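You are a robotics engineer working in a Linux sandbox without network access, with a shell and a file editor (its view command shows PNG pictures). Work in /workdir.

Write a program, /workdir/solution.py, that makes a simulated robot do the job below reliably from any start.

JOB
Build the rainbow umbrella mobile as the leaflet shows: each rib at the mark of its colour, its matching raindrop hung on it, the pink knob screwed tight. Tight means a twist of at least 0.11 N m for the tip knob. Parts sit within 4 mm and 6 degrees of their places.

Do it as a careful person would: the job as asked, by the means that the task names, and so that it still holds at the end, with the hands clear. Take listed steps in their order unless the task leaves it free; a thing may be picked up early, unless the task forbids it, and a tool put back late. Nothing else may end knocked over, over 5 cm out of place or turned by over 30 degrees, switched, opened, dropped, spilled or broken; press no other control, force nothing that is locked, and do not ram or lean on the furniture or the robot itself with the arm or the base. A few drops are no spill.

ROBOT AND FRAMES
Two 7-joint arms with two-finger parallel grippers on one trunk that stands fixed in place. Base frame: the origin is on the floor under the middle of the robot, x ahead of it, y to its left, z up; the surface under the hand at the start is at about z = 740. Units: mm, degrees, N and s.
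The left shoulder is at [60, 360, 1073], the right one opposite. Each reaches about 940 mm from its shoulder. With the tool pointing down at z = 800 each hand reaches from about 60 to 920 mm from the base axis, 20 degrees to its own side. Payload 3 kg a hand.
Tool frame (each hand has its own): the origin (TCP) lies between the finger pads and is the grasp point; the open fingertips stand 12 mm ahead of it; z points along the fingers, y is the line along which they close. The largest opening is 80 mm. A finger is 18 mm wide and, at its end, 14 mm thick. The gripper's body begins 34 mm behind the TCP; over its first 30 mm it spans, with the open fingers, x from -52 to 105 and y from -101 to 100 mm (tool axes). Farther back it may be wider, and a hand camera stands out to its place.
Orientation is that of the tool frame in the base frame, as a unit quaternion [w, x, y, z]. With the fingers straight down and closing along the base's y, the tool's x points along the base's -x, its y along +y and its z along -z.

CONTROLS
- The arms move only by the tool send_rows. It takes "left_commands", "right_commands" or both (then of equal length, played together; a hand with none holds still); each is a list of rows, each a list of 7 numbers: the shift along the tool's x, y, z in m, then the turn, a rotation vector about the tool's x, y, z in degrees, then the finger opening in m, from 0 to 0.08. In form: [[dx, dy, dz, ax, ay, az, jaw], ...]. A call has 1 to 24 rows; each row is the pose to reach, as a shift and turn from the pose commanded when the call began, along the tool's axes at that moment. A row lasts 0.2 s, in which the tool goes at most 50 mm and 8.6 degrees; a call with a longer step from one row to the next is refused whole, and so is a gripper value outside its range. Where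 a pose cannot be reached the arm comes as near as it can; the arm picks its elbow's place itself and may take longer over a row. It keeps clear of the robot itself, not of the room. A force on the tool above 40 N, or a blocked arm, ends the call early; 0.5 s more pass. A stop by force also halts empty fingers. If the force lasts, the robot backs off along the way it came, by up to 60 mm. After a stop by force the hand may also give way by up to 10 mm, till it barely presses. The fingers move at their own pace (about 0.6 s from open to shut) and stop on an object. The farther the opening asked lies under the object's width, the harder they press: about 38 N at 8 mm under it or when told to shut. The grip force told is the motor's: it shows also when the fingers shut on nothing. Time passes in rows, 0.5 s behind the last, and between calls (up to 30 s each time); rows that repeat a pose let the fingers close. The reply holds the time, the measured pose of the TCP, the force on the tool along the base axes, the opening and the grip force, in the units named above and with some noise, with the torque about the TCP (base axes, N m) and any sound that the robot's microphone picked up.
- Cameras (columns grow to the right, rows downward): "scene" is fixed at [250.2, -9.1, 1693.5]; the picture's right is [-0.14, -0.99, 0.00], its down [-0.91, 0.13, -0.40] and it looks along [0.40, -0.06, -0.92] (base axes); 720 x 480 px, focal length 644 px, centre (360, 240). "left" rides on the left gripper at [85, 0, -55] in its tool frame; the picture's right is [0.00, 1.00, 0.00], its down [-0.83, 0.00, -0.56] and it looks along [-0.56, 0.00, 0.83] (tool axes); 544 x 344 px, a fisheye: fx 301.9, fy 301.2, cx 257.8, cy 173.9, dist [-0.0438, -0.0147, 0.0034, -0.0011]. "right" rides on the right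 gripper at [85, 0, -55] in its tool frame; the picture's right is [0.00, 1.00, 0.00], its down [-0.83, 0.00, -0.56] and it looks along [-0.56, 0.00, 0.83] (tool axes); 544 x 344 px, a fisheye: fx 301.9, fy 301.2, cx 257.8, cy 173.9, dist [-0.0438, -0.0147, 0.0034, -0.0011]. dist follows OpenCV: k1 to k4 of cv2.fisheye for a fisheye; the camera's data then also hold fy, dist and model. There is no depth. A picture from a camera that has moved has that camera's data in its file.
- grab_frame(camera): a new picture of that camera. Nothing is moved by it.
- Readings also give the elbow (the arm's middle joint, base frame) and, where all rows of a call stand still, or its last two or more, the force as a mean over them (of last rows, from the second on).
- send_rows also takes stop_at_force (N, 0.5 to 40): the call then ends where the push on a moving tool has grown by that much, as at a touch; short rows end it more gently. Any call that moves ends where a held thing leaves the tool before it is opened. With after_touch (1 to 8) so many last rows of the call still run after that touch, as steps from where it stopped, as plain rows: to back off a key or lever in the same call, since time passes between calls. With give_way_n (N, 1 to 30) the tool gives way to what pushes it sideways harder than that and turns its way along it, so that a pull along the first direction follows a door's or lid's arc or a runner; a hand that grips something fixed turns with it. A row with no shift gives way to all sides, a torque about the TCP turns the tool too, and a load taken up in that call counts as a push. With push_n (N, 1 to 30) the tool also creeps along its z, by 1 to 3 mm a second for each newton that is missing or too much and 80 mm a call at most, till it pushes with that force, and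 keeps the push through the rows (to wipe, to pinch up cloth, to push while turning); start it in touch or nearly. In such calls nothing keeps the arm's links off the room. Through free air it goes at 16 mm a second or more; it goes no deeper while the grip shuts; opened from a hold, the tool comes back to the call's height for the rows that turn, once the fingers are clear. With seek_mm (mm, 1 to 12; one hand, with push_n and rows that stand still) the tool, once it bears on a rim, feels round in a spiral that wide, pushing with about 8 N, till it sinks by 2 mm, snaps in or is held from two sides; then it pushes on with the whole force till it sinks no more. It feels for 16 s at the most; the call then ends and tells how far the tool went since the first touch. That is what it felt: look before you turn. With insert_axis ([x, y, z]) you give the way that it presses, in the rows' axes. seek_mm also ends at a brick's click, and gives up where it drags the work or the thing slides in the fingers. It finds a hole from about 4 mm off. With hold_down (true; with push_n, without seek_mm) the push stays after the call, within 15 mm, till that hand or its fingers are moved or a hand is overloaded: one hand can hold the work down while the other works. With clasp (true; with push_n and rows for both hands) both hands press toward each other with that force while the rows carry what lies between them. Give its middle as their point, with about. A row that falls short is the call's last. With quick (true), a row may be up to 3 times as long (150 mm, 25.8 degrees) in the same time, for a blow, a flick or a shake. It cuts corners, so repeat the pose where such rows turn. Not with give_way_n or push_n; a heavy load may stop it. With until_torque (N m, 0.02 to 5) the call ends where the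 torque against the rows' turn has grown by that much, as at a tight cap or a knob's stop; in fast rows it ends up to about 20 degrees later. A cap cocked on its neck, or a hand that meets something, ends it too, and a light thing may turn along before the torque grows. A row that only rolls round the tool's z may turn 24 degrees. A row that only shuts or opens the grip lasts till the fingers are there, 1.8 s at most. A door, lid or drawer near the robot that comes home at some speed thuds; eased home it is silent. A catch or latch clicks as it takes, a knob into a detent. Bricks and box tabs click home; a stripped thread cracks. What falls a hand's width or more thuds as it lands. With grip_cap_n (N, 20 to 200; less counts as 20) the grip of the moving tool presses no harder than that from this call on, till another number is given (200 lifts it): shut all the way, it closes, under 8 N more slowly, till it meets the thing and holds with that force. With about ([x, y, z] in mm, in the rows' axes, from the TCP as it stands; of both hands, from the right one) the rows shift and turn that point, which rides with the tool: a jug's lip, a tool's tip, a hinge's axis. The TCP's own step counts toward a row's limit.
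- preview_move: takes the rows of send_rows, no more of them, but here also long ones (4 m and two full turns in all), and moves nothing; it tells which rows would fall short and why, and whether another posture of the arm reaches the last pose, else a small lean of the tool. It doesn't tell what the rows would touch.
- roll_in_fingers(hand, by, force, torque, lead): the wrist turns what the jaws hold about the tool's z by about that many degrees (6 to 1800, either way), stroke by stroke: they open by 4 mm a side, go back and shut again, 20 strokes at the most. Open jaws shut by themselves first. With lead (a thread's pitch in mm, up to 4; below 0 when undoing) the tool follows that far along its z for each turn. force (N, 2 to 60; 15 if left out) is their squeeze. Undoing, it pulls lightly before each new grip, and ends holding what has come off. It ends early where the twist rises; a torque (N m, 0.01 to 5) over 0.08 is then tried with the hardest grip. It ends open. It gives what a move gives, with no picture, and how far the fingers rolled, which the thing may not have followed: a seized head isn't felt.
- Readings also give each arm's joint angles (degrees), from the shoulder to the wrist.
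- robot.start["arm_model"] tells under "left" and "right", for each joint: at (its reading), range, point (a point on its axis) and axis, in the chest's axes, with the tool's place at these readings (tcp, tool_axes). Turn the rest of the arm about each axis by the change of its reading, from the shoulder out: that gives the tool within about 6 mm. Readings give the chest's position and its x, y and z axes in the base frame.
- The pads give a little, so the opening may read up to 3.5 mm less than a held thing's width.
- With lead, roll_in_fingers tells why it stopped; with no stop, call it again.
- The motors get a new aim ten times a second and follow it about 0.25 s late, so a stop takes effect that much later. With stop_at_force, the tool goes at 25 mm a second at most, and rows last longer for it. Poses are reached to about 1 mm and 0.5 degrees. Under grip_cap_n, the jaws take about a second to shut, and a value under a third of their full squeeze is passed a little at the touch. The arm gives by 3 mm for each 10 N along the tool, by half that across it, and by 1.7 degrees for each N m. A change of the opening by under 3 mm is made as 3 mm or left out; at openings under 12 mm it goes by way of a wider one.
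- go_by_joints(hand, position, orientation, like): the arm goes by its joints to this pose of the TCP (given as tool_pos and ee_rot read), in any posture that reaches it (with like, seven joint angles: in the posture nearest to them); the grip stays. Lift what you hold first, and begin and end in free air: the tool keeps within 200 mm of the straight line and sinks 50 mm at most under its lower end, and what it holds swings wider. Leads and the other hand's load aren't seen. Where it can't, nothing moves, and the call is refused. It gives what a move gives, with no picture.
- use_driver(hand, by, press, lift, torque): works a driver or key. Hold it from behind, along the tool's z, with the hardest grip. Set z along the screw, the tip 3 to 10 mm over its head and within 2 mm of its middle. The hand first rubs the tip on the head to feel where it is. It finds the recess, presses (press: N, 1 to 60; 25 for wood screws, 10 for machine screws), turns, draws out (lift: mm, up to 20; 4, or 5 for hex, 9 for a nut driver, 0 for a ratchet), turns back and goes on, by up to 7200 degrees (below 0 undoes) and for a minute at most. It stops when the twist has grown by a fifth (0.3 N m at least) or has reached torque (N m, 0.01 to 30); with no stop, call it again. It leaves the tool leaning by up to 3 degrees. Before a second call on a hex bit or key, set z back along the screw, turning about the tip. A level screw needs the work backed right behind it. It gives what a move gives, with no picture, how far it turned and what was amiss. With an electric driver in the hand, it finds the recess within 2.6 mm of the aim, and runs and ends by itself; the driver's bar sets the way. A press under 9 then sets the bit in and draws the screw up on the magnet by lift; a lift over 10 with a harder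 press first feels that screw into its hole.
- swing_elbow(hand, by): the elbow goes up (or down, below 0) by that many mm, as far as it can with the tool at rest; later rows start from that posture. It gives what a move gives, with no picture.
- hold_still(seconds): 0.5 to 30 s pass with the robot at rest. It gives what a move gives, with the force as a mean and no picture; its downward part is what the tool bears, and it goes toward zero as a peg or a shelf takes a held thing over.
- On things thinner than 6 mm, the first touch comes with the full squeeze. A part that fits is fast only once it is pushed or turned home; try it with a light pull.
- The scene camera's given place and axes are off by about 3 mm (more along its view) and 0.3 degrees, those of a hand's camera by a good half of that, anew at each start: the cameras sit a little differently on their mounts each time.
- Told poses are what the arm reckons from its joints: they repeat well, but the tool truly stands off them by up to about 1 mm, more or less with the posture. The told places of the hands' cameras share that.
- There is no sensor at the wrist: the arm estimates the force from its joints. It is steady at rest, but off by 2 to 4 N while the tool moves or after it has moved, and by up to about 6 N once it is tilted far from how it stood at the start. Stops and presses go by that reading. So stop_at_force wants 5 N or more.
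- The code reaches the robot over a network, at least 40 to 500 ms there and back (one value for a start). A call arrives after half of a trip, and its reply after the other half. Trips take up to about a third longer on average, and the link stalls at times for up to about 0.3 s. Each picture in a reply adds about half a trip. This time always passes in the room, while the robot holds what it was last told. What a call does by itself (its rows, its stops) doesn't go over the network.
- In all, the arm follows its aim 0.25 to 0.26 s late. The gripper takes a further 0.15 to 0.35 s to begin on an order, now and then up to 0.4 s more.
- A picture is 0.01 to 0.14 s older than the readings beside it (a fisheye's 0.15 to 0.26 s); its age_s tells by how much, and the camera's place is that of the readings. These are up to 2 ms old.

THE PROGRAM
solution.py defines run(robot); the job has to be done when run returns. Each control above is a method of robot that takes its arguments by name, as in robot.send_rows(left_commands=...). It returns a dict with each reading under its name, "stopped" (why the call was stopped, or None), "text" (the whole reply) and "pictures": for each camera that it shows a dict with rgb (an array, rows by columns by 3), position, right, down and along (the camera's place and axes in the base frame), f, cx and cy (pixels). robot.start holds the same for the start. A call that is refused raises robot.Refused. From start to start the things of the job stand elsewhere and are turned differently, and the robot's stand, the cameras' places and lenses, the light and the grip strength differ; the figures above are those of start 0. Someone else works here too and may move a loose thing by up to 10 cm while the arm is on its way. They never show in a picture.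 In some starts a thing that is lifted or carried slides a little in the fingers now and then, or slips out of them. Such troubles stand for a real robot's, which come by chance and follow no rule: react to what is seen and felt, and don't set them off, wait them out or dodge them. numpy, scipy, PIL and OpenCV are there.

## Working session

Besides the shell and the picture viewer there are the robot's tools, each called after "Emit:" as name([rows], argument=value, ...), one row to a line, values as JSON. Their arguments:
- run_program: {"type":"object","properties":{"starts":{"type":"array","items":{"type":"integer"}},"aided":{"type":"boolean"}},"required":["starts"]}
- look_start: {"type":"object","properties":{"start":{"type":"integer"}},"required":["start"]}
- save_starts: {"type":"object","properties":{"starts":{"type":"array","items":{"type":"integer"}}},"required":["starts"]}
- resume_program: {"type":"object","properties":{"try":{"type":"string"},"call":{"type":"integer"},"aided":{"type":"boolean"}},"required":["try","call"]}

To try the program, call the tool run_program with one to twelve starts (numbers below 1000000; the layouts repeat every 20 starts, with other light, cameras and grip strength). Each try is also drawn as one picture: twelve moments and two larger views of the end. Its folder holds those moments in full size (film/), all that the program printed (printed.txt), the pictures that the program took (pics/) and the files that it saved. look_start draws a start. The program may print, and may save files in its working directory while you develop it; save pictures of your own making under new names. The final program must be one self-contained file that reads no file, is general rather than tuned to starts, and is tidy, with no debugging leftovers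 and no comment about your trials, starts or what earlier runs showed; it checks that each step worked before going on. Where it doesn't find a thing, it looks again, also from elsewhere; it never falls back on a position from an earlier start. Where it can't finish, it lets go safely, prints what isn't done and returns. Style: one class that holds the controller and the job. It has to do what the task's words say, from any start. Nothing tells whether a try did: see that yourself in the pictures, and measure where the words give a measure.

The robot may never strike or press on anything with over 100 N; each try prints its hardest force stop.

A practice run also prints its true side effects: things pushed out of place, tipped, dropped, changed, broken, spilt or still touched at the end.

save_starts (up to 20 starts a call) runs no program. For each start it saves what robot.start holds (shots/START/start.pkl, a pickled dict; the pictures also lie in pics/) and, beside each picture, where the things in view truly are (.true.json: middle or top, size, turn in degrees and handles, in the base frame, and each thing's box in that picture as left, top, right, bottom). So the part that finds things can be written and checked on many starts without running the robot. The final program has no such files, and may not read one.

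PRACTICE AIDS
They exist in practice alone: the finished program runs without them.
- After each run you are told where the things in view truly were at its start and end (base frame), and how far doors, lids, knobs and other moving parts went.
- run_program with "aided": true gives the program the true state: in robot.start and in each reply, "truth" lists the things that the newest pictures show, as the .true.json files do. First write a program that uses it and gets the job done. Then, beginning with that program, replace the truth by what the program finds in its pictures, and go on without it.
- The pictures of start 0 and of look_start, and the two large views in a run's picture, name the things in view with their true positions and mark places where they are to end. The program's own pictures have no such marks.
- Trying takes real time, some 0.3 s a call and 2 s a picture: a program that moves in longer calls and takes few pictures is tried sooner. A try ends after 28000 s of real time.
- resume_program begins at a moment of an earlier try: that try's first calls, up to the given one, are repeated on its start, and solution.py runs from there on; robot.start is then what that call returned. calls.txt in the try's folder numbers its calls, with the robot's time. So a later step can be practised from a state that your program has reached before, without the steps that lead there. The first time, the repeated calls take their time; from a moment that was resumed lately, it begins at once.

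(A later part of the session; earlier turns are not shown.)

Emit:
run_program(starts=[600,601,602,603,604,605,606,607,608,609])

```text
start 600: the program ran to its end; ended at 1156 s after 478 calls; force stops 0; side effects: none; picture: runs/042_start600/film.png
truly, at the start (base frame, mm): mobile stand middle [576.0, -27.0, 824.0], turned 145.0 degrees; umbrella rib middle [495.0, 183.0, 779.0], turned 90.0 degrees; raindrop pendant middle [600.0, -287.0, 784.0], turned -90.0 degrees; umbrella rib middle [600.0, 183.0, 779.0], turned 90.0 degrees; raindrop pendant middle [664.0, -287.0, 784.0], turned -90.0 degrees; umbrella rib middle [705.0, 183.0, 779.0], turned 90.0 degrees; raindrop pendant middle [504.0, -223.0, 784.0], turned -90.0 degrees; umbrella rib middle [565.0, 183.0, 779.0], turned 90.0 degrees; raindrop pendant middle [568.0, -223.0, 784.0], turned -90.0 degrees; umbrella rib middle [670.0, 183.0, 779.0], turned 90.0 degrees; raindrop pendant middle [632.0, -223.0, 784.0], turned -90.0 degrees; umbrella rib middle [530.0, 183.0, 779.0], turned 90.0 degrees; raindrop pendant middle [696.0, -223.0, 784.0], turned -90.0 degrees; umbrella rib middle [635.0, 183.0, 779.0], turned 90.0 degrees; raindrop pendant middle [536.0, -287.0, 784.0], turned -90.0 degrees; crown ring middle [430.0, -223.0, 746.0], turned -35.0 degrees
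truly, at the end (base frame, mm): mobile stand middle [552.0, -38.0, 824.0], turned 35.0 degrees; umbrella rib middle [498.0, -7.0, 850.0], turned 151.0 degrees; raindrop pendant middle [463.0, 12.0, 821.0], turned -116.0 degrees; umbrella rib middle [494.0, -61.0, 850.0], turned -158.0 degrees; raindrop pendant middle [457.0, -76.0, 821.0], turned -68.0 degrees; umbrella rib middle [534.0, -97.0, 850.0], turned -107.0 degrees; raindrop pendant middle [522.0, -135.0, 821.0], turned -17.0 degrees; umbrella rib middle [588.0, -89.0, 850.0], turned -56.0 degrees; raindrop pendant middle [610.0, -122.0, 821.0], turned -146.0 degrees; umbrella rib middle [614.0, -42.0, 850.0], turned -4.0 degrees; raindrop pendant middle [654.0, -45.0, 821.0], turned -92.0 degrees; umbrella rib middle [594.0, 8.0, 850.0], turned 48.0 degrees; raindrop pendant middle [622.0, 38.0, 821.0], turned -42.0 degrees; umbrella rib middle [542.0, 23.0, 850.0], turned 99.0 degrees; raindrop pendant middle [535.0, 65.0, 821.0], turned -170.0 degrees; crown ring middle [552.0, -39.0, 892.0], turned -42.0 degrees
red raindrop: the red raindrop hangs askew
purple raindrop: the purple raindrop hangs askew
purple raindrop: the purple raindrop hangs askew

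start 601: the program ran to its end; ended at 1071 s after 450 calls; force stops 0; side effects: none; picture: runs/042_start601/film.png
truly, at the start (base frame, mm): mobile stand middle [661.0, -86.0, 824.0], turned 44.0 degrees; umbrella rib middle [495.0, 183.0, 779.0], turned 90.0 degrees; raindrop pendant middle [600.0, -287.0, 784.0], turned -90.0 degrees; umbrella rib middle [600.0, 183.0, 779.0], turned 90.0 degrees; raindrop pendant middle [664.0, -287.0, 784.0], turned -90.0 degrees; umbrella rib middle [705.0, 183.0, 779.0], turned 90.0 degrees; raindrop pendant middle [504.0, -223.0, 784.0], turned -90.0 degrees; umbrella rib middle [565.0, 183.0, 779.0], turned 90.0 degrees; raindrop pendant middle [568.0, -223.0, 784.0], turned -90.0 degrees; umbrella rib middle [670.0, 183.0, 779.0], turned 90.0 degrees; raindrop pendant middle [632.0, -223.0, 784.0], turned -90.0 degrees; umbrella rib middle [530.0, 183.0, 779.0], turned 90.0 degrees; raindrop pendant middle [696.0, -223.0, 784.0], turned -90.0 degrees; umbrella rib middle [635.0, 183.0, 779.0], turned 90.0 degrees; raindrop pendant middle [536.0, -287.0, 784.0], turned -90.0 degrees; crown ring middle [567.0, 61.0, 746.0], turned 117.0 degrees
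truly, at the end (base frame, mm): mobile stand middle [553.0, -36.0, 824.0], turned -72.0 degrees; umbrella rib middle [597.0, 7.0, 850.0], turned 44.0 degrees; raindrop pendant middle [626.0, 34.0, 821.0], turned -46.0 degrees; umbrella rib middle [546.0, 25.0, 850.0], turned 96.0 degrees; raindrop pendant middle [542.0, 66.0, 821.0], turned -175.0 degrees; umbrella rib middle [500.0, -3.0, 850.0], turned 148.0 degrees; raindrop pendant middle [465.0, 19.0, 821.0], turned -121.0 degrees; umbrella rib middle [493.0, -56.0, 850.0], turned -163.0 degrees; raindrop pendant middle [454.0, -68.0, 821.0], turned -73.0 degrees; umbrella rib middle [531.0, -95.0, 849.0], turned -111.0 degrees; raindrop pendant middle [517.0, -133.0, 821.0], turned -19.0 degrees; umbrella rib middle [585.0, -89.0, 850.0], turned -59.0 degrees; raindrop pendant middle [606.0, -124.0, 821.0], turned -147.0 degrees; umbrella rib middle [614.0, -44.0, 850.0], turned -7.0 degrees; raindrop pendant middle [653.0, -48.0, 821.0], turned -100.0 degrees; crown ring middle [553.0, -36.0, 892.0], turned 48.0 degrees
purple raindrop: the purple raindrop hangs askew

start 602: the program ran to its end; ended at 1078 s after 479 calls; force stops 0; side effects: none; picture: runs/042_start602/film.png
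truly, at the start (base frame, mm): mobile stand middle [694.0, -203.0, 824.0], turned -7.0 degrees; umbrella rib middle [545.0, 83.0, 779.0], turned 90.0 degrees; raindrop pendant middle [650.0, -387.0, 784.0], turned -90.0 degrees; umbrella rib middle [650.0, 83.0, 779.0], turned 90.0 degrees; raindrop pendant middle [714.0, -387.0, 784.0], turned -90.0 degrees; umbrella rib middle [755.0, 83.0, 779.0], turned 90.0 degrees; raindrop pendant middle [554.0, -323.0, 784.0], turned -90.0 degrees; umbrella rib middle [615.0, 83.0, 779.0], turned 90.0 degrees; raindrop pendant middle [618.0, -323.0, 784.0], turned -90.0 degrees; umbrella rib middle [720.0, 83.0, 779.0], turned 90.0 degrees; raindrop pendant middle [682.0, -323.0, 784.0], turned -90.0 degrees; umbrella rib middle [580.0, 83.0, 779.0], turned 90.0 degrees; raindrop pendant middle [746.0, -323.0, 784.0], turned -90.0 degrees; umbrella rib middle [685.0, 83.0, 779.0], turned 90.0 degrees; raindrop pendant middle [586.0, -387.0, 784.0], turned -90.0 degrees; crown ring middle [623.0, -31.0, 746.0], turned -62.0 degrees
truly, at the end (base frame, mm): mobile stand middle [590.0, -130.0, 824.0], turned 91.0 degrees; umbrella rib middle [534.0, -157.0, 850.0], turned -154.0 degrees; raindrop pendant middle [498.0, -175.0, 821.0], turned -64.0 degrees; umbrella rib middle [577.0, -191.0, 850.0], turned -102.0 degrees; raindrop pendant middle [568.0, -229.0, 821.0], turned 166.0 degrees; umbrella rib middle [630.0, -178.0, 850.0], turned -51.0 degrees; raindrop pendant middle [655.0, -210.0, 821.0], turned -142.0 degrees; umbrella rib middle [652.0, -129.0, 850.0], turned 1.0 degrees; raindrop pendant middle [692.0, -128.0, 821.0], turned -88.0 degrees; umbrella rib middle [629.0, -81.0, 850.0], turned 52.0 degrees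; raindrop pendant middle [653.0, -49.0, 821.0], turned -36.0 degrees; umbrella rib middle [576.0, -70.0, 850.0], turned 103.0 degrees; raindrop pendant middle [566.0, -30.0, 821.0], turned -162.0 degrees; umbrella rib middle [534.0, -103.0, 849.0], turned 155.0 degrees; raindrop pendant middle [499.0, -87.0, 821.0], turned -116.0 degrees; crown ring middle [590.0, -129.0, 892.0], turned 57.0 degrees
red rib: the stand has been moved
blue raindrop: the blue raindrop hangs askew
blue raindrop: the blue raindrop hangs askew

start 603: the program ran to its end; ended at 1209 s after 486 calls; force stops 0; side effects: none; picture: runs/042_start603/film.png
truly, at the start (base frame, mm): mobile stand middle [729.0, -33.0, 824.0], turned 63.0 degrees; umbrella rib middle [545.0, 183.0, 779.0], turned 90.0 degrees; raindrop pendant middle [650.0, -287.0, 784.0], turned -90.0 degrees; umbrella rib middle [650.0, 183.0, 779.0], turned 90.0 degrees; raindrop pendant middle [714.0, -287.0, 784.0], turned -90.0 degrees; umbrella rib middle [755.0, 183.0, 779.0], turned 90.0 degrees; raindrop pendant middle [554.0, -223.0, 784.0], turned -90.0 degrees; umbrella rib middle [615.0, 183.0, 779.0], turned 90.0 degrees; raindrop pendant middle [618.0, -223.0, 784.0], turned -90.0 degrees; umbrella rib middle [720.0, 183.0, 779.0], turned 90.0 degrees; raindrop pendant middle [682.0, -223.0, 784.0], turned -90.0 degrees; umbrella rib middle [580.0, 183.0, 779.0], turned 90.0 degrees; raindrop pendant middle [746.0, -223.0, 784.0], turned -90.0 degrees; umbrella rib middle [685.0, 183.0, 779.0], turned 90.0 degrees; raindrop pendant middle [586.0, -287.0, 784.0], turned -90.0 degrees; crown ring middle [520.0, 54.0, 746.0], turned -22.0 degrees
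truly, at the end (base frame, mm): mobile stand middle [559.0, -38.0, 824.0], turned 65.0 degrees; umbrella rib middle [497.0, -39.0, 850.0], turned -179.0 degrees; raindrop pendant middle [457.0, -40.0, 821.0], turned -88.0 degrees; umbrella rib middle [521.0, -87.0, 850.0], turned -127.0 degrees; raindrop pendant middle [496.0, -121.0, 821.0], turned -39.0 degrees; umbrella rib middle [573.0, -98.0, 850.0], turned -76.0 degrees; raindrop pendant middle [583.0, -138.0, 821.0], turned -168.0 degrees; umbrella rib middle [615.0, -64.0, 850.0], turned -25.0 degrees; raindrop pendant middle [652.0, -80.0, 821.0], turned -115.0 degrees; umbrella rib middle [614.0, -10.0, 850.0], turned 27.0 degrees; raindrop pendant middle [649.0, 8.0, 821.0], turned -61.0 degrees; umbrella rib middle [571.0, 23.0, 849.0], turned 78.0 degrees; raindrop pendant middle [579.0, 62.0, 821.0], turned -13.0 degrees; umbrella rib middle [519.0, 10.0, 850.0], turned 130.0 degrees; raindrop pendant middle [493.0, 40.0, 821.0], turned -139.0 degrees; crown ring middle [558.0, -37.0, 892.0], turned 1.0 degrees
orange raindrop: the orange raindrop hangs askew
orange raindrop: the orange raindrop hangs askew

start 604: the program ran to its end; ended at 1216 s after 515 calls; force stops 0; side effects: none; picture: runs/042_start604/film.png
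truly, at the start (base frame, mm): mobile stand middle [531.0, -134.0, 824.0], turned -175.0 degrees; umbrella rib middle [445.0, 133.0, 779.0], turned 90.0 degrees; raindrop pendant middle [550.0, -337.0, 784.0], turned -90.0 degrees; umbrella rib middle [550.0, 133.0, 779.0], turned 90.0 degrees; raindrop pendant middle [614.0, -337.0, 784.0], turned -90.0 degrees; umbrella rib middle [655.0, 133.0, 779.0], turned 90.0 degrees; raindrop pendant middle [454.0, -273.0, 784.0], turned -90.0 degrees; umbrella rib middle [515.0, 133.0, 779.0], turned 90.0 degrees; raindrop pendant middle [518.0, -273.0, 784.0], turned -90.0 degrees; umbrella rib middle [620.0, 133.0, 779.0], turned 90.0 degrees; raindrop pendant middle [582.0, -273.0, 784.0], turned -90.0 degrees; umbrella rib middle [480.0, 133.0, 779.0], turned 90.0 degrees; raindrop pendant middle [646.0, -273.0, 784.0], turned -90.0 degrees; umbrella rib middle [585.0, 133.0, 779.0], turned 90.0 degrees; raindrop pendant middle [486.0, -337.0, 784.0], turned -90.0 degrees; crown ring middle [412.0, 1.0, 746.0], turned -65.0 degrees
truly, at the end (base frame, mm): mobile stand middle [503.0, -85.0, 824.0], turned 77.0 degrees; umbrella rib middle [442.0, -99.0, 850.0], turned -168.0 degrees; raindrop pendant middle [403.0, -107.0, 821.0], turned -76.0 degrees; umbrella rib middle [476.0, -141.0, 850.0], turned -115.0 degrees; raindrop pendant middle [459.0, -177.0, 821.0], turned -26.0 degrees; umbrella rib middle [530.0, -141.0, 850.0], turned -64.0 degrees; raindrop pendant middle [548.0, -177.0, 821.0], turned -157.0 degrees; umbrella rib middle [563.0, -99.0, 850.0], turned -13.0 degrees; raindrop pendant middle [603.0, -108.0, 821.0], turned -103.0 degrees; umbrella rib middle [551.0, -47.0, 849.0], turned 39.0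 degrees; raindrop pendant middle [582.0, -21.0, 821.0], turned -55.0 degrees; umbrella rib middle [502.0, -23.0, 850.0], turned 91.0 degrees; raindrop pendant middle [501.0, 17.0, 821.0], turned -176.0 degrees; umbrella rib middle [454.0, -47.0, 849.0], turned 142.0 degrees; raindrop pendant middle [422.0, -22.0, 821.0], turned -125.0 degrees; crown ring middle [503.0, -86.0, 892.0], turned -141.0 degrees
red rib: the red rib has slipped out
yellow raindrop: the yellow raindrop hangs askew
green raindrop: the green raindrop hangs askew

start 605: the program ran to its end; ended at 1226 s after 494 calls; force stops 0; side effects: none; picture: runs/042_start605/film.png
truly, at the start (base frame, mm): mobile stand middle [622.0, -4.0, 824.0], turned -161.0 degrees; umbrella rib middle [495.0, 183.0, 779.0], turned 90.0 degrees; raindrop pendant middle [600.0, -287.0, 784.0], turned -90.0 degrees; umbrella rib middle [600.0, 183.0, 779.0], turned 90.0 degrees; raindrop pendant middle [664.0, -287.0, 784.0], turned -90.0 degrees; umbrella rib middle [705.0, 183.0, 779.0], turned 90.0 degrees; raindrop pendant middle [504.0, -223.0, 784.0], turned -90.0 degrees; umbrella rib middle [565.0, 183.0, 779.0], turned 90.0 degrees; raindrop pendant middle [568.0, -223.0, 784.0], turned -90.0 degrees; umbrella rib middle [670.0, 183.0, 779.0], turned 90.0 degrees; raindrop pendant middle [632.0, -223.0, 784.0], turned -90.0 degrees; umbrella rib middle [530.0, 183.0, 779.0], turned 90.0 degrees; raindrop pendant middle [696.0, -223.0, 784.0], turned -90.0 degrees; umbrella rib middle [635.0, 183.0, 779.0], turned 90.0 degrees; raindrop pendant middle [536.0, -287.0, 784.0], turned -90.0 degrees; crown ring middle [760.0, 34.0, 746.0], turned 20.0 degrees
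truly, at the end (base frame, mm): mobile stand middle [551.0, -28.0, 824.0], turned -44.0 degrees; umbrella rib middle [570.0, 31.0, 850.0], turned 73.0 degrees; raindrop pendant middle [582.0, 69.0, 821.0], turned -18.0 degrees; umbrella rib middle [517.0, 24.0, 850.0], turned 123.0 degrees; raindrop pendant middle [495.0, 59.0, 821.0], turned -147.0 degrees; umbrella rib middle [489.0, -22.0, 850.0], turned 175.0 degrees; raindrop pendant middle [449.0, -18.0, 821.0], turned -94.0 degrees; umbrella rib middle [508.0, -72.0, 850.0], turned -134.0 degrees; raindrop pendant middle [480.0, -100.0, 821.0], turned -41.0 degrees; umbrella rib middle [559.0, -89.0, 850.0], turned -83.0 degrees; raindrop pendant middle [564.0, -130.0, 821.0], turned -172.0 degrees; umbrella rib middle [604.0, -60.0, 850.0], turned -32.0 degrees; raindrop pendant middle [639.0, -82.0, 821.0], turned -123.0 degrees; umbrella rib middle [609.0, -6.0, 850.0], turned 20.0 degrees; raindrop pendant middle [647.0, 8.0, 821.0], turned -69.0 degrees; crown ring middle [551.0, -27.0, 892.0], turned 18.0 degrees
red raindrop: the red raindrop hangs askew
red raindrop: the red raindrop hangs askew
orange raindrop: the orange raindrop hangs askew
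teal raindrop: the teal raindrop hangs askew
blue raindrop: the blue raindrop hangs askew

start 606: the program ran to its end; ended at 1181 s after 548 calls; force stops 0; side effects: none; picture: runs/042_start606/film.png
truly, at the start (base frame, mm): mobile stand middle [696.0, -31.0, 824.0], turned 31.0 degrees; umbrella rib middle [495.0, 183.0, 779.0], turned 90.0 degrees; raindrop pendant middle [600.0, -287.0, 784.0], turned -90.0 degrees; umbrella rib middle [600.0, 183.0, 779.0], turned 90.0 degrees; raindrop pendant middle [664.0, -287.0, 784.0], turned -90.0 degrees; umbrella rib middle [705.0, 183.0, 779.0], turned 90.0 degrees; raindrop pendant middle [504.0, -223.0, 784.0], turned -90.0 degrees; umbrella rib middle [565.0, 183.0, 779.0], turned 90.0 degrees; raindrop pendant middle [568.0, -223.0, 784.0], turned -90.0 degrees; umbrella rib middle [670.0, 183.0, 779.0], turned 90.0 degrees; raindrop pendant middle [632.0, -223.0, 784.0], turned -90.0 degrees; umbrella rib middle [530.0, 183.0, 779.0], turned 90.0 degrees; raindrop pendant middle [696.0, -223.0, 784.0], turned -90.0 degrees; umbrella rib middle [635.0, 183.0, 779.0], turned 90.0 degrees; raindrop pendant middle [536.0, -287.0, 784.0], turned -90.0 degrees; crown ring middle [470.0, -44.0, 746.0], turned 166.0 degrees
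truly, at the end (base frame, mm): mobile stand middle [552.0, -32.0, 824.0], turned 175.0 degrees; umbrella rib middle [575.0, -91.0, 850.0], turned -69.0 degrees; raindrop pendant middle [589.0, -128.0, 821.0], turned -159.0 degrees; umbrella rib middle [612.0, -51.0, 850.0], turned -17.0 degrees; raindrop pendant middle [650.0, -63.0, 821.0], turned -110.0 degrees; umbrella rib middle [604.0, 2.0, 850.0], turned 34.0 degrees; raindrop pendant middle [637.0, 25.0, 821.0], turned -56.0 degrees; umbrella rib middle [556.0, 29.0, 850.0], turned 87.0 degrees; raindrop pendant middle [558.0, 71.0, 821.0], turned 177.0 degrees; umbrella rib middle [507.0, 10.0, 850.0], turned 137.0 degrees; raindrop pendant middle [477.0, 38.0, 821.0], turned -130.0 degrees; umbrella rib middle [491.0, -42.0, 850.0], turned -171.0 degrees; raindrop pendant middle [451.0, -48.0, 821.0], turned -83.0 degrees; umbrella rib middle [521.0, -86.0, 850.0], turned -120.0 degrees; raindrop pendant middle [501.0, -120.0, 821.0], turned -27.0 degrees; crown ring middle [552.0, -32.0, 892.0], turned -21.0 degrees
teal raindrop: the teal raindrop hangs askew
teal raindrop: the teal raindrop hangs askew
teal raindrop: the teal raindrop hangs askew
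teal raindrop: the teal raindrop hangs askew
purple raindrop: the purple raindrop hangs askew
purple raindrop: the purple raindrop hangs askew

start 607: the program did not end by itself; ended at 1028 s after 464 calls; force stops 0; side effects: none; picture: runs/042_start607/film.png
truly, at the start (base frame, mm): mobile stand middle [665.0, -96.0, 824.0], turned 156.0 degrees; umbrella rib middle [595.0, 133.0, 779.0], turned 90.0 degrees; raindrop pendant middle [700.0, -337.0, 784.0], turned -90.0 degrees; umbrella rib middle [700.0, 133.0, 779.0], turned 90.0 degrees; raindrop pendant middle [764.0, -337.0, 784.0], turned -90.0 degrees; umbrella rib middle [805.0, 133.0, 779.0], turned 90.0 degrees; raindrop pendant middle [604.0, -273.0, 784.0], turned -90.0 degrees; umbrella rib middle [665.0, 133.0, 779.0], turned 90.0 degrees; raindrop pendant middle [668.0, -273.0, 784.0], turned -90.0 degrees; umbrella rib middle [770.0, 133.0, 779.0], turned 90.0 degrees; raindrop pendant middle [732.0, -273.0, 784.0], turned -90.0 degrees; umbrella rib middle [630.0, 133.0, 779.0], turned 90.0 degrees; raindrop pendant middle [796.0, -273.0, 784.0], turned -90.0 degrees; umbrella rib middle [735.0, 133.0, 779.0], turned 90.0 degrees; raindrop pendant middle [636.0, -337.0, 784.0], turned -90.0 degrees; crown ring middle [538.0, -11.0, 746.0], turned 65.0 degrees
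truly, at the end (base frame, mm): mobile stand middle [593.0, -95.0, 824.0], turned -174.0 degrees; umbrella rib middle [625.0, -148.0, 850.0], turned -58.0 degrees; raindrop pendant middle [647.0, -184.0, 821.0], turned -149.0 degrees; umbrella rib middle [654.0, -102.0, 850.0], turned -6.0 degrees; raindrop pendant middle [695.0, -107.0, 821.0], turned -96.0 degrees; umbrella rib middle [637.0, -52.0, 850.0], turned 45.0 degrees; raindrop pendant middle [664.0, -24.0, 821.0], turned -48.0 degrees; umbrella rib middle [586.0, -34.0, 850.0], turned 96.0 degrees; raindrop pendant middle [582.0, 5.0, 821.0], turned -171.0 degrees; umbrella rib middle [540.0, -62.0, 850.0], turned 148.0 degrees; raindrop pendant middle [506.0, -41.0, 821.0], turned -119.0 degrees; umbrella rib middle [534.0, -115.0, 850.0], turned -161.0 degrees; raindrop pendant middle [495.0, -129.0, 821.0], turned -67.0 degrees; umbrella rib middle [572.0, -154.0, 850.0], turned -110.0 degrees; raindrop pendant middle [558.0, -193.0, 821.0], turned -20.0 degrees; crown ring middle [593.0, -95.0, 892.0], turned 94.0 degrees
orange raindrop: the orange raindrop hangs askew
teal raindrop: the teal raindrop hangs askew

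start 608: the program ran to its end; ended at 1017 s after 458 calls; force stops 0; side effects: none; picture: runs/042_start608/film.png
truly, at the start (base frame, mm): mobile stand middle [625.0, -15.0, 824.0], turned 160.0 degrees; umbrella rib middle [495.0, 183.0, 779.0], turned 90.0 degrees; raindrop pendant middle [600.0, -287.0, 784.0], turned -90.0 degrees; umbrella rib middle [600.0, 183.0, 779.0], turned 90.0 degrees; raindrop pendant middle [664.0, -287.0, 784.0], turned -90.0 degrees; umbrella rib middle [705.0, 183.0, 779.0], turned 90.0 degrees; raindrop pendant middle [504.0, -223.0, 784.0], turned -90.0 degrees; umbrella rib middle [565.0, 183.0, 779.0], turned 90.0 degrees; raindrop pendant middle [568.0, -223.0, 784.0], turned -90.0 degrees; umbrella rib middle [670.0, 183.0, 779.0], turned 90.0 degrees; raindrop pendant middle [632.0, -223.0, 784.0], turned -90.0 degrees; umbrella rib middle [530.0, 183.0, 779.0], turned 90.0 degrees; raindrop pendant middle [696.0, -223.0, 784.0], turned -90.0 degrees; umbrella rib middle [635.0, 183.0, 779.0], turned 90.0 degrees; raindrop pendant middle [536.0, -287.0, 784.0], turned -90.0 degrees; crown ring middle [758.0, -37.0, 746.0], turned 47.0 degrees
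truly, at the end (base frame, mm): mobile stand middle [550.0, -30.0, 824.0], turned 143.0 degrees; umbrella rib middle [537.0, -91.0, 850.0], turned -102.0 degrees; raindrop pendant middle [528.0, -130.0, 821.0], turned -11.0 degrees; umbrella rib middle [590.0, -78.0, 850.0], turned -49.0 degrees; raindrop pendant middle [617.0, -109.0, 821.0], turned -137.0 degrees; umbrella rib middle [612.0, -28.0, 850.0], turned 3.0 degrees; raindrop pendant middle [651.0, -26.0, 821.0], turned -90.0 degrees; umbrella rib middle [586.0, 20.0, 850.0], turned 54.0 degrees; raindrop pendant middle [609.0, 50.0, 821.0], turned -38.0 degrees; umbrella rib middle [534.0, 29.0, 850.0], turned 105.0 degrees; raindrop pendant middle [524.0, 67.0, 821.0], turned -162.0 degrees; umbrella rib middle [493.0, -6.0, 850.0], turned 157.0 degrees; raindrop pendant middle [456.0, 9.0, 821.0], turned -112.0 degrees; umbrella rib middle [495.0, -59.0, 850.0], turned -153.0 degrees; raindrop pendant middle [458.0, -78.0, 821.0], turned -60.0 degrees; crown ring middle [550.0, -30.0, 892.0], turned 67.0 degrees
green raindrop: the green raindrop hangs askew
green raindrop: the green raindrop hangs askew
green raindrop: the green raindrop hangs askew

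start 609: the program ran to its end; ended at 1250 s after 509 calls; force stops 0; side effects: none; picture: runs/042_start609/film.png
truly, at the start (base frame, mm): mobile stand middle [647.0, -72.0, 824.0], turned 136.0 degrees; umbrella rib middle [545.0, 183.0, 779.0], turned 90.0 degrees; raindrop pendant middle [650.0, -287.0, 784.0], turned -90.0 degrees; umbrella rib middle [650.0, 183.0, 779.0], turned 90.0 degrees; raindrop pendant middle [714.0, -287.0, 784.0], turned -90.0 degrees; umbrella rib middle [755.0, 183.0, 779.0], turned 90.0 degrees; raindrop pendant middle [554.0, -223.0, 784.0], turned -90.0 degrees; umbrella rib middle [615.0, 183.0, 779.0], turned 90.0 degrees; raindrop pendant middle [618.0, -223.0, 784.0], turned -90.0 degrees; umbrella rib middle [720.0, 183.0, 779.0], turned 90.0 degrees; raindrop pendant middle [682.0, -223.0, 784.0], turned -90.0 degrees; umbrella rib middle [580.0, 183.0, 779.0], turned 90.0 degrees; raindrop pendant middle [746.0, -223.0, 784.0], turned -90.0 degrees; umbrella rib middle [685.0, 183.0, 779.0], turned 90.0 degrees; raindrop pendant middle [586.0, -287.0, 784.0], turned -90.0 degrees; crown ring middle [797.0, 49.0, 746.0], turned -55.0 degrees
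truly, at the end (base frame, mm): mobile stand middle [559.0, -36.0, 824.0], turned 53.0 degrees; umbrella rib middle [498.0, -24.0, 850.0], turned 169.0 degrees; raindrop pendant middle [457.0, -16.0, 821.0], turned -101.0 degrees; umbrella rib middle [511.0, -76.0, 850.0], turned -140.0 degrees; raindrop pendant middle [481.0, -102.0, 821.0], turned -52.0 degrees; umbrella rib middle [560.0, -98.0, 850.0], turned -89.0 degrees; raindrop pendant middle [561.0, -138.0, 821.0], turned -179.0 degrees; umbrella rib middle [608.0, -73.0, 850.0], turned -37.0 degrees; raindrop pendant middle [641.0, -97.0, 821.0], turned -126.0 degrees; umbrella rib middle [619.0, -21.0, 850.0], turned 13.0 degrees; raindrop pendant middle [657.0, -12.0, 821.0], turned -75.0 degrees; umbrella rib middle [584.0, 20.0, 850.0], turned 66.0 degrees; raindrop pendant middle [601.0, 57.0, 821.0], turned -26.0 degrees; umbrella rib middle [529.0, 18.0, 849.0], turned 119.0 degrees; raindrop pendant middle [510.0, 54.0, 821.0], turned -150.0 degrees; crown ring middle [559.0, -37.0, 892.0], turned 95.0 degrees
green raindrop: the green raindrop hangs askew
green raindrop: the green raindrop hangs askew
green raindrop: the green raindrop hangs askew
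teal raindrop: the teal raindrop hangs askew
purple raindrop: the purple raindrop hangs askew
```

```bash
cd /workdir; ls -la runs/042_start607; cat runs/042_start607/printed.txt; tail -5 runs/042_start607/calls.txt; tail -12 runs/042_start607/log.txt | cut -c1-200; for s in 600 601 602 603 604 605 606 608 609; do echo $s $(grep ASKEW runs/042_start$s/log.txt | awk '{print substr($2,1,1) $4}'); done; echo; for s in 610 611 612 614 615 616 617 618; do echo $s $(grep ASKEW runs/034_start$s/log.txt | awk '{print substr($2,1,1) $4}'); done; free -m
```

```text
total 14932
drwxr-xr-x   4 agent agent     4096 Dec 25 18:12 .
drwxr-xr-x 127 agent agent     4096 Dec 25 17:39 ..
-rw-r--r--   1 agent agent    10214 Jan  1  1970 calls.txt
drwxr-xr-x   2 agent agent     4096 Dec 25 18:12 film
-rw-r--r--   1 agent agent  1462698 Jan  1  1970 film.png
-rw-r--r--   1 agent agent    70691 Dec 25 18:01 log.txt
drwxr-xr-x   2 agent agent    12288 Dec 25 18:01 pics
-rw-r--r--   1 agent agent       94 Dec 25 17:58 printed.txt
-rw-r--r--   1 agent agent 13614268 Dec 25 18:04 rec.pkl
-rw-r--r--   1 agent agent    90586 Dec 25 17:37 solution.py
orange raindrop: the orange raindrop hangs askew
teal raindrop: the teal raindrop hangs askew
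460 1020.0 s send_rows
461 1021.1 s go_by_joints
462 1021.3 s grab_frame
463 1025.1 s send_rows
464 1028.4 s send_rows
ASKEW yellow raindrop 3.4 [ 0.44 -1.73 -1.83]
   fit242 raindrop 3 x1 v4 d [-0.61  0.62 -1.72  0.14  0.78 -0.52] share 0.87 n 264 at [ 582.     4.1  822.4 -171.    -1.4    0.8]
ASKEW green raindrop 3.1 [-1.01  0.05 -2.05]
   fit243 raindrop 4 x1 v4 d [ 1.59 -0.64 -1.7  -0.44 -0.04  0.78] share 0.91 n 288 at [ 506.   -42.2  823.2 -118.7   -2.3    1.6]
ASKEW teal raindrop 4.4 [ 0.49  1.68 -1.61]
   fit244 raindrop 5 x1 v4 d [ 2.27 -1.16 -1.36 -0.25  0.41  0.02] share 0.85 n 276 at [ 495.1 -130.1  822.9  -67.9   -0.7    1.2]
ASKEW blue raindrop 3.2 [ 2.1   2.32 -1.81]
   fit245 raindrop 6 x1 v4 d [ 2.8  -3.32 -2.02 -0.16  0.19 -0.8 ] share 0.91 n 329 at [ 557.8 -195.   822.4  -21.3   -0.9    0.8]
ASKEW purple raindrop 2.3 [ 5.54  2.8  -2.32]
===== leave hands
#463 send r 13  p [ 547.6 -254.7 1024.8] F [-2.3  1.6 -0.1] M -0.14 w 79.9 t 1025.1 
#464 send r 13  p [ 470.6 -409.3 1080.4] F [-0.6  0.4  1.2] M -0.03 w 79.9 t 1028.4 
600 r5.9 r4.0 o2.4 y2.5 g1.0 t2.6 b1.5 p9.3 p7.2 p2.0 r4.6 o2.4 y1.6 g1.5 t1.7 b3.1 p2.5
601 r2.8 o1.7 y3.6 g3.0 t3.9 b1.4 p6.3 p4.4 r2.4 o1.4 y2.9 g2.9 t2.1 b1.3 p4.8
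602 r2.0 o2.6 y3.8 g1.9 t2.0 b5.9 b5.6 b4.6 p2.8 r2.6 o2.4 y1.8 g2.7 t1.8 b4.7 p1.2
603 r2.2 o11.6 o5.1 o3.0 y2.9 g1.6 t2.5 b2.6 p1.8 r2.1 o2.1 y3.2 g2.1 t2.3 b2.0 p2.1
604 r4.1 o1.3 y4.9 y4.6 g6.5 g1.0 t4.5 b4.6 p4.2 r2.0 o1.4 y4.1 g1.2 t4.0 b4.2 p4.2
605 r9.2 r4.9 r2.6 o5.8 o2.1 y3.3 g4.5 t7.7 t2.0 b6.3 b2.2 p1.5 r1.8 o2.0 y2.7 g3.6 t1.6 b2.2 p1.6
606 r1.6 o3.9 y1.5 g3.0 t9.9 t12.8 t8.8 t5.3 t3.2 b2.7 p13.3 p7.6 p3.9 r2.3 o3.3 y2.4 g2.8 t3.2 b1.8 p4.9
608 r2.5 o4.4 y3.8 g7.7 g5.4 g4.8 g2.5 t4.0 b1.8 p2.3 r1.9 o4.0 y1.6 g2.0 t4.4 b2.8 p3.1
609 r2.2 o4.1 y1.7 g5.6 g8.3 g7.9 g2.5 t5.1 t1.7 b3.0 p5.5 p2.1 r2.3 o3.2 y2.4 g1.9 t1.4 b3.3 p2.1

610 r2.7 o2.4 y1.8 g1.9 t2.7 b2.1 p2.6 r2.2 o2.2 y2.5 g2.0 t1.1 b1.4 p2.0
611 r1.3 o4.7 y1.5 g1.2 t2.9 b2.3 p2.1 r2.3 o4.0 y2.3 g2.6 t3.2 b2.6 p1.3
612 r2.3 o2.4 y2.3 g2.2 t2.3 b2.3 p2.2 r2.3 o2.6 y2.2 g1.8 t1.4 b2.4 p1.9
614 r3.1 o2.2 y2.3 g1.9 t1.9 b1.1 p1.6 r2.5 o2.3 y2.4 g2.3 t1.6 b1.3 p2.1
615 r3.2 o1.0 y2.2 g3.7 t2.2 b1.3 p2.2 r2.4 o2.1 y2.4 g4.0 t2.3 b1.2 p1.7
616 r2.5 o6.1 o4.9 o2.5 y2.1 g1.8 t1.4 b2.0 p3.1 r2.2 o1.6 y2.0 g3.0 t2.2 b2.0 p3.0
617 r2.4 o2.1 y2.1 g2.2 t1.3 b2.1 p2.6 r2.6 o2.4 y2.3 g3.6 t2.0 b1.3 p2.4
618 r1.9 o2.9 y2.7 g2.2 t4.2 b2.8 p0.8 r2.1 o3.0 y2.4 g1.9 t5.2 b2.2 p1.3
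               total        used        free      shared  buff/cache   available
Mem:            3984         385        3130          13         708        3599
Swap:              0           0           0
```

```bash
cd /workdir; dmesg 2>/dev/null | tail -5; ls -la runs/042_start60[5689]/rec.pkl runs/042_start60[5689]/log.txt; grep -n "def hang_raindrop" -A18 runs/034_start610/solution.py; grep -n "^LET_GO\|^DROP_LEAN\|^NOTCH" runs/034_start610/solution.py; cat dev/x12.py; dev/L 042_start606 '===== hang_raindrop teal' '===== hang_raindrop blue' 150 | grep -v "picture\|go_b" | head -40
```

```text
-rw-r--r-- 1 agent agent    73557 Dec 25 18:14 runs/042_start605/log.txt
-rw-r--r-- 1 agent agent 57041100 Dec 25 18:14 runs/042_start605/rec.pkl
-rw-r--r-- 1 agent agent    82362 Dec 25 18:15 runs/042_start606/log.txt
-rw-r--r-- 1 agent agent 62201114 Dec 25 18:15 runs/042_start606/rec.pkl
-rw-r--r-- 1 agent agent    68992 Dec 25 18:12 runs/042_start608/log.txt
-rw-r--r-- 1 agent agent 54721940 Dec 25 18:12 runs/042_start608/rec.pkl
-rw-r--r-- 1 agent agent    77444 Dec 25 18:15 runs/042_start609/log.txt
-rw-r--r-- 1 agent agent 58193299 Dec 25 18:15 runs/042_start609/rec.pkl
1582:    def hang_raindrop(self, name):
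1583-        self.search("stand")
1584-        self.search(name)
1585-        on_hook = not self.holder(name) and norm(self.off_notch(name)) < 7.0
1586-        hand = self.take_hanging(name) if on_hook else self.thread(name)
1587-        hanging = self.hook(hand, name, 0.0, 0.0)
1588-        self.slide(hand, self.hook(hand, name, -0.8, -0.7), speed=8.0, stop_at_force=7.0)
1589-        self.release(hand, 12.0)
1590-        self.opening[hand] = 22.0
1591-        self.rise(hand, 40.0)
1592-        if not self.locate([self.look(hand)], name, [2, 2, 2, 5, 5, 5], guess=upright(hanging, hanging[2, 3])):
1593-            raise Trouble(f"the {name} does not hang on its rib", name)
1594-        if self.askew(name) > ASKEW:
1595-            raise Trouble(f"the {name} hangs askew")
1596-        self.mounted.append(name)
1597-
1598-    def inspect(self, _):
1599-        """Looks the mobile over from all sides and hangs anew the raindrops that have been disturbed."""
1600-        views = self.views_round(self.pose("stand"))
612:NOTCH = shift(80.6, 0.0, -2.2)      # a hanging raindrop's hole, in its rib's frame
613:DROP_LEAN = 15.0

def probe(b, hand, name, tag):
    v = b.look(hand); rib = rib_of(name); r0 = b.pose(rib)
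    pr, s1, _ = b.match([v], [rib], [2, 0.5, 0.3, 0.2, 0.2, 0.5], reaches=(8, 5, 3, 2))
    ms = [b.match([v], [name], [2, 0.5, 0.5, 5, 1, 2], turned(b.pose(name), r0[:3, 1] * a, spot(b.pose(name))), reaches=(8, 5, 3, 2)) for a in (0, -5, -10, -15, -20)]
    pd, s2, _ = max(ms, key=lambda m: m[2]); rel = inv(pr @ NOTCH) @ pd
    log('PROBE', name, tag, 'rib', untwist(inv(r0) @ pr)[:3], '%.2f' % s1, 'pivot', carry(rel, (0, 0, 7.3)), 'tilt %.1f' % np.degrees(np.arcsin(rel[0, 2])), '%.2f' % s2, 'w', b.width(hand))
def experiment(robot):
    b = restore(robot, '034_start610', 263)
    for name, (out, up, tilt, op, way) in zip(RAINDROPS, VARIANTS):
        hand = b.thread(name)
        probe(b, hand, name, 'threaded')
        b.move(hand, b.tool_for(hand, b.hook(hand, name, out, up, tilt)), speed=8.0, stop_at_force=7.0)
        probe(b, hand, name, 'lowered')
        b.release(hand, op)
        probe(b, hand, name, 'opened')
        b.go(hand, shift(*b.pose(rib_of(name))[:3, :3] @ way) @ b.tool(hand), speed=8.0)
        probe(b, hand, name, 'left')
        b.opening[hand] = 22.0; b.rise(hand, 25.0)
        probe(b, hand, name, 'risen')
        b.set_pose(name, b.hook(hand, name, 1, 0, 0)); b.mounted.append(name)
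VARIANTS = [(-1.8, -0.4, 15, 7.5, (-5.5, 0, 17)), (-3.5, 0.3, 21, 7.5, (-9, 0, 18)), (-3.5, 0.3, 21, 12, (-9, 0, 18)), (-3.5, 1.6, 21, 7.5, (-9, 0, 18))]
===== hang_raindrop teal raindrop
#370 send r 4 p [558.8 83. 959.1] F [ 0.8 -0.5 -0.8] w 21.9 t 873.8 
#371 send r 17 p [ 632.5 -221.9 959.7] F [ 0.1 0.3 -1.3] w 17.9 t 877.8 
#372 send r 5 p [ 631.8 -221.3 870.9] F [-0.1 0.1 -1.5] w 17.9 t 879.4 
#374 send r 12 f8 p [ 631.7 -222.4 821.4] F [ 0.1 -0.7 -1.1] w 17.9 t 882.6 
#375 send r 2 p [ 631.8 -222.5 821.5] F [ 0.3 -1.3 0. ] w 3.8 t 884.0 
#376 send r 4 p [ 632. -222.4 845.9] F [ 0.6 0.9 -0.2] w 3.8 t 885.4 
#377 send r 7 p [ 631. -222. 1025.5] F [ 0.3 -0.1 -1.3] w 3.8 t 887.4 
#378 send r 10 p [ 454.7 60.2 1024. ] F [ 0.2 -0.1 -1.2] w 3.8 t 890.0 
 far end [0.46 0. 0.25]
#381 send r 9 p [452.7 60.3 862.5] F [-0.7 -0.4 -1.3] w 3.8 t 894.1 
 far end [ 0.38 -0. 0.2 ]
 far end [ 0.38 -0. 0.2 ]
#383 send r 4 f8 p [455.1 56.3 861.5] F [-0.1 1. -0.4] w 3.8 t 895.8 
#384 send r 3 p [455.6 55.4 862.3] F [-0.3 -0.9 -2.5] w 3.8 t 897.0 
#385 send r 3 p [455.1 56.2 861.6] F [ 0.2 -0.1 -1.3] w 3.8 t 898.3 
#386 send r 21 f7 p [469.8 43.4 866.1] F [ 0.2 1.1 -1.2] w 3.8 t 903.1 
#388 send r 8 f7 p [469.3 42.3 857.6] F [ 0.6 0. -2.9] w 3.8 t 905.6 
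#389 send r 2 p [469.2 42.4 857.6] F [ 0.6 -0.5 -2.4] w 11.8 t 907.0 
#390 send r 15 p [473.6 37.5 875.5] F [-1.2 0.1 -3.1] w 11.8 t 910.6 
#391 send r 4 p [466.3 43.6 898. ] F [-0.6 0.4 -2.1] w 21.9 t 912.0 
ASKEW teal raindrop 9.9 [ 0.56 -0.6 -0.51]
PRINT teal raindrop: the teal raindrop hangs askew
#393 send r 2 p [466.3 43.7 898.1] F [-0.7 0.4 -2.2] w 29.9 t 913.4 
#394 send r 6 p [456.1 51.6 925.6] F [ 1.9 -0.8 -2.2] w 29.9 t 915.2 
#395 send r 5 p [456.4 51. 959. ] F [ 1. -0.3 -2. ] w 29.9 t 916.8 
#396 send r 3 p [460.6 49.2 959. ] F [ 0. -2.5 -1.4] w 15.8 t 918.0 
#397 send r 4 p [460.6 49.5 895.7] F [ 1.1 -0.7 -0.8] w 15.8 t 919.4 
#399 send r 9 f8 p [472.5 38.7 869.3] F [-1.1 -0.2 -0.8] w 15.8 t 922.3 
#400 send r 2 p [472.4 38.7 869.3] F [-1.1 -0.3 -0.8] w 11.8 t 923.3 
#401 send r 8 f8 p [469. 42.3 857.7] F [ 1.1 1.8 -2.1] w 11.8 t 925.5 
#402 send r 2 p [469.1 42.5 858. ] F [ 1.3 -0.3 -1.1] w 3.8 t 926.9 
#403 send r 5 f7 p [468.7 43.5 861.2] F [ 0.1 0.5 -0.9] w 3.8 t 928.5 
#404 send r 5 f7 p [468. 42.4 858.5] F [ 2.5 0.3 -2. ] w 3.8 t 930.1 
#405 send r 2 p [468. 42.4 858.5] F [ 2.4 0.4 -1.9] w 11.8 t 931.5 
#406 send r 15 p [472.9 37.6 876.1] F [ 0.4 -0.9 -2. ] w 11.8 t 935.1 
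#407 send r 4 p [465.4 43.9 899.7] F [ 1.1 -0.7 -0.7] w 21.9 t 936.5 
ASKEW teal raindrop 12.8 [ 0.25 -0.39 -0.58]
PRINT teal raindrop: the teal raindrop hangs askew
#409 send r 2 p [465.5 43.8 899.6] F [ 1.2 -0.6 -0.7] w 29.9 t 938.1 
```

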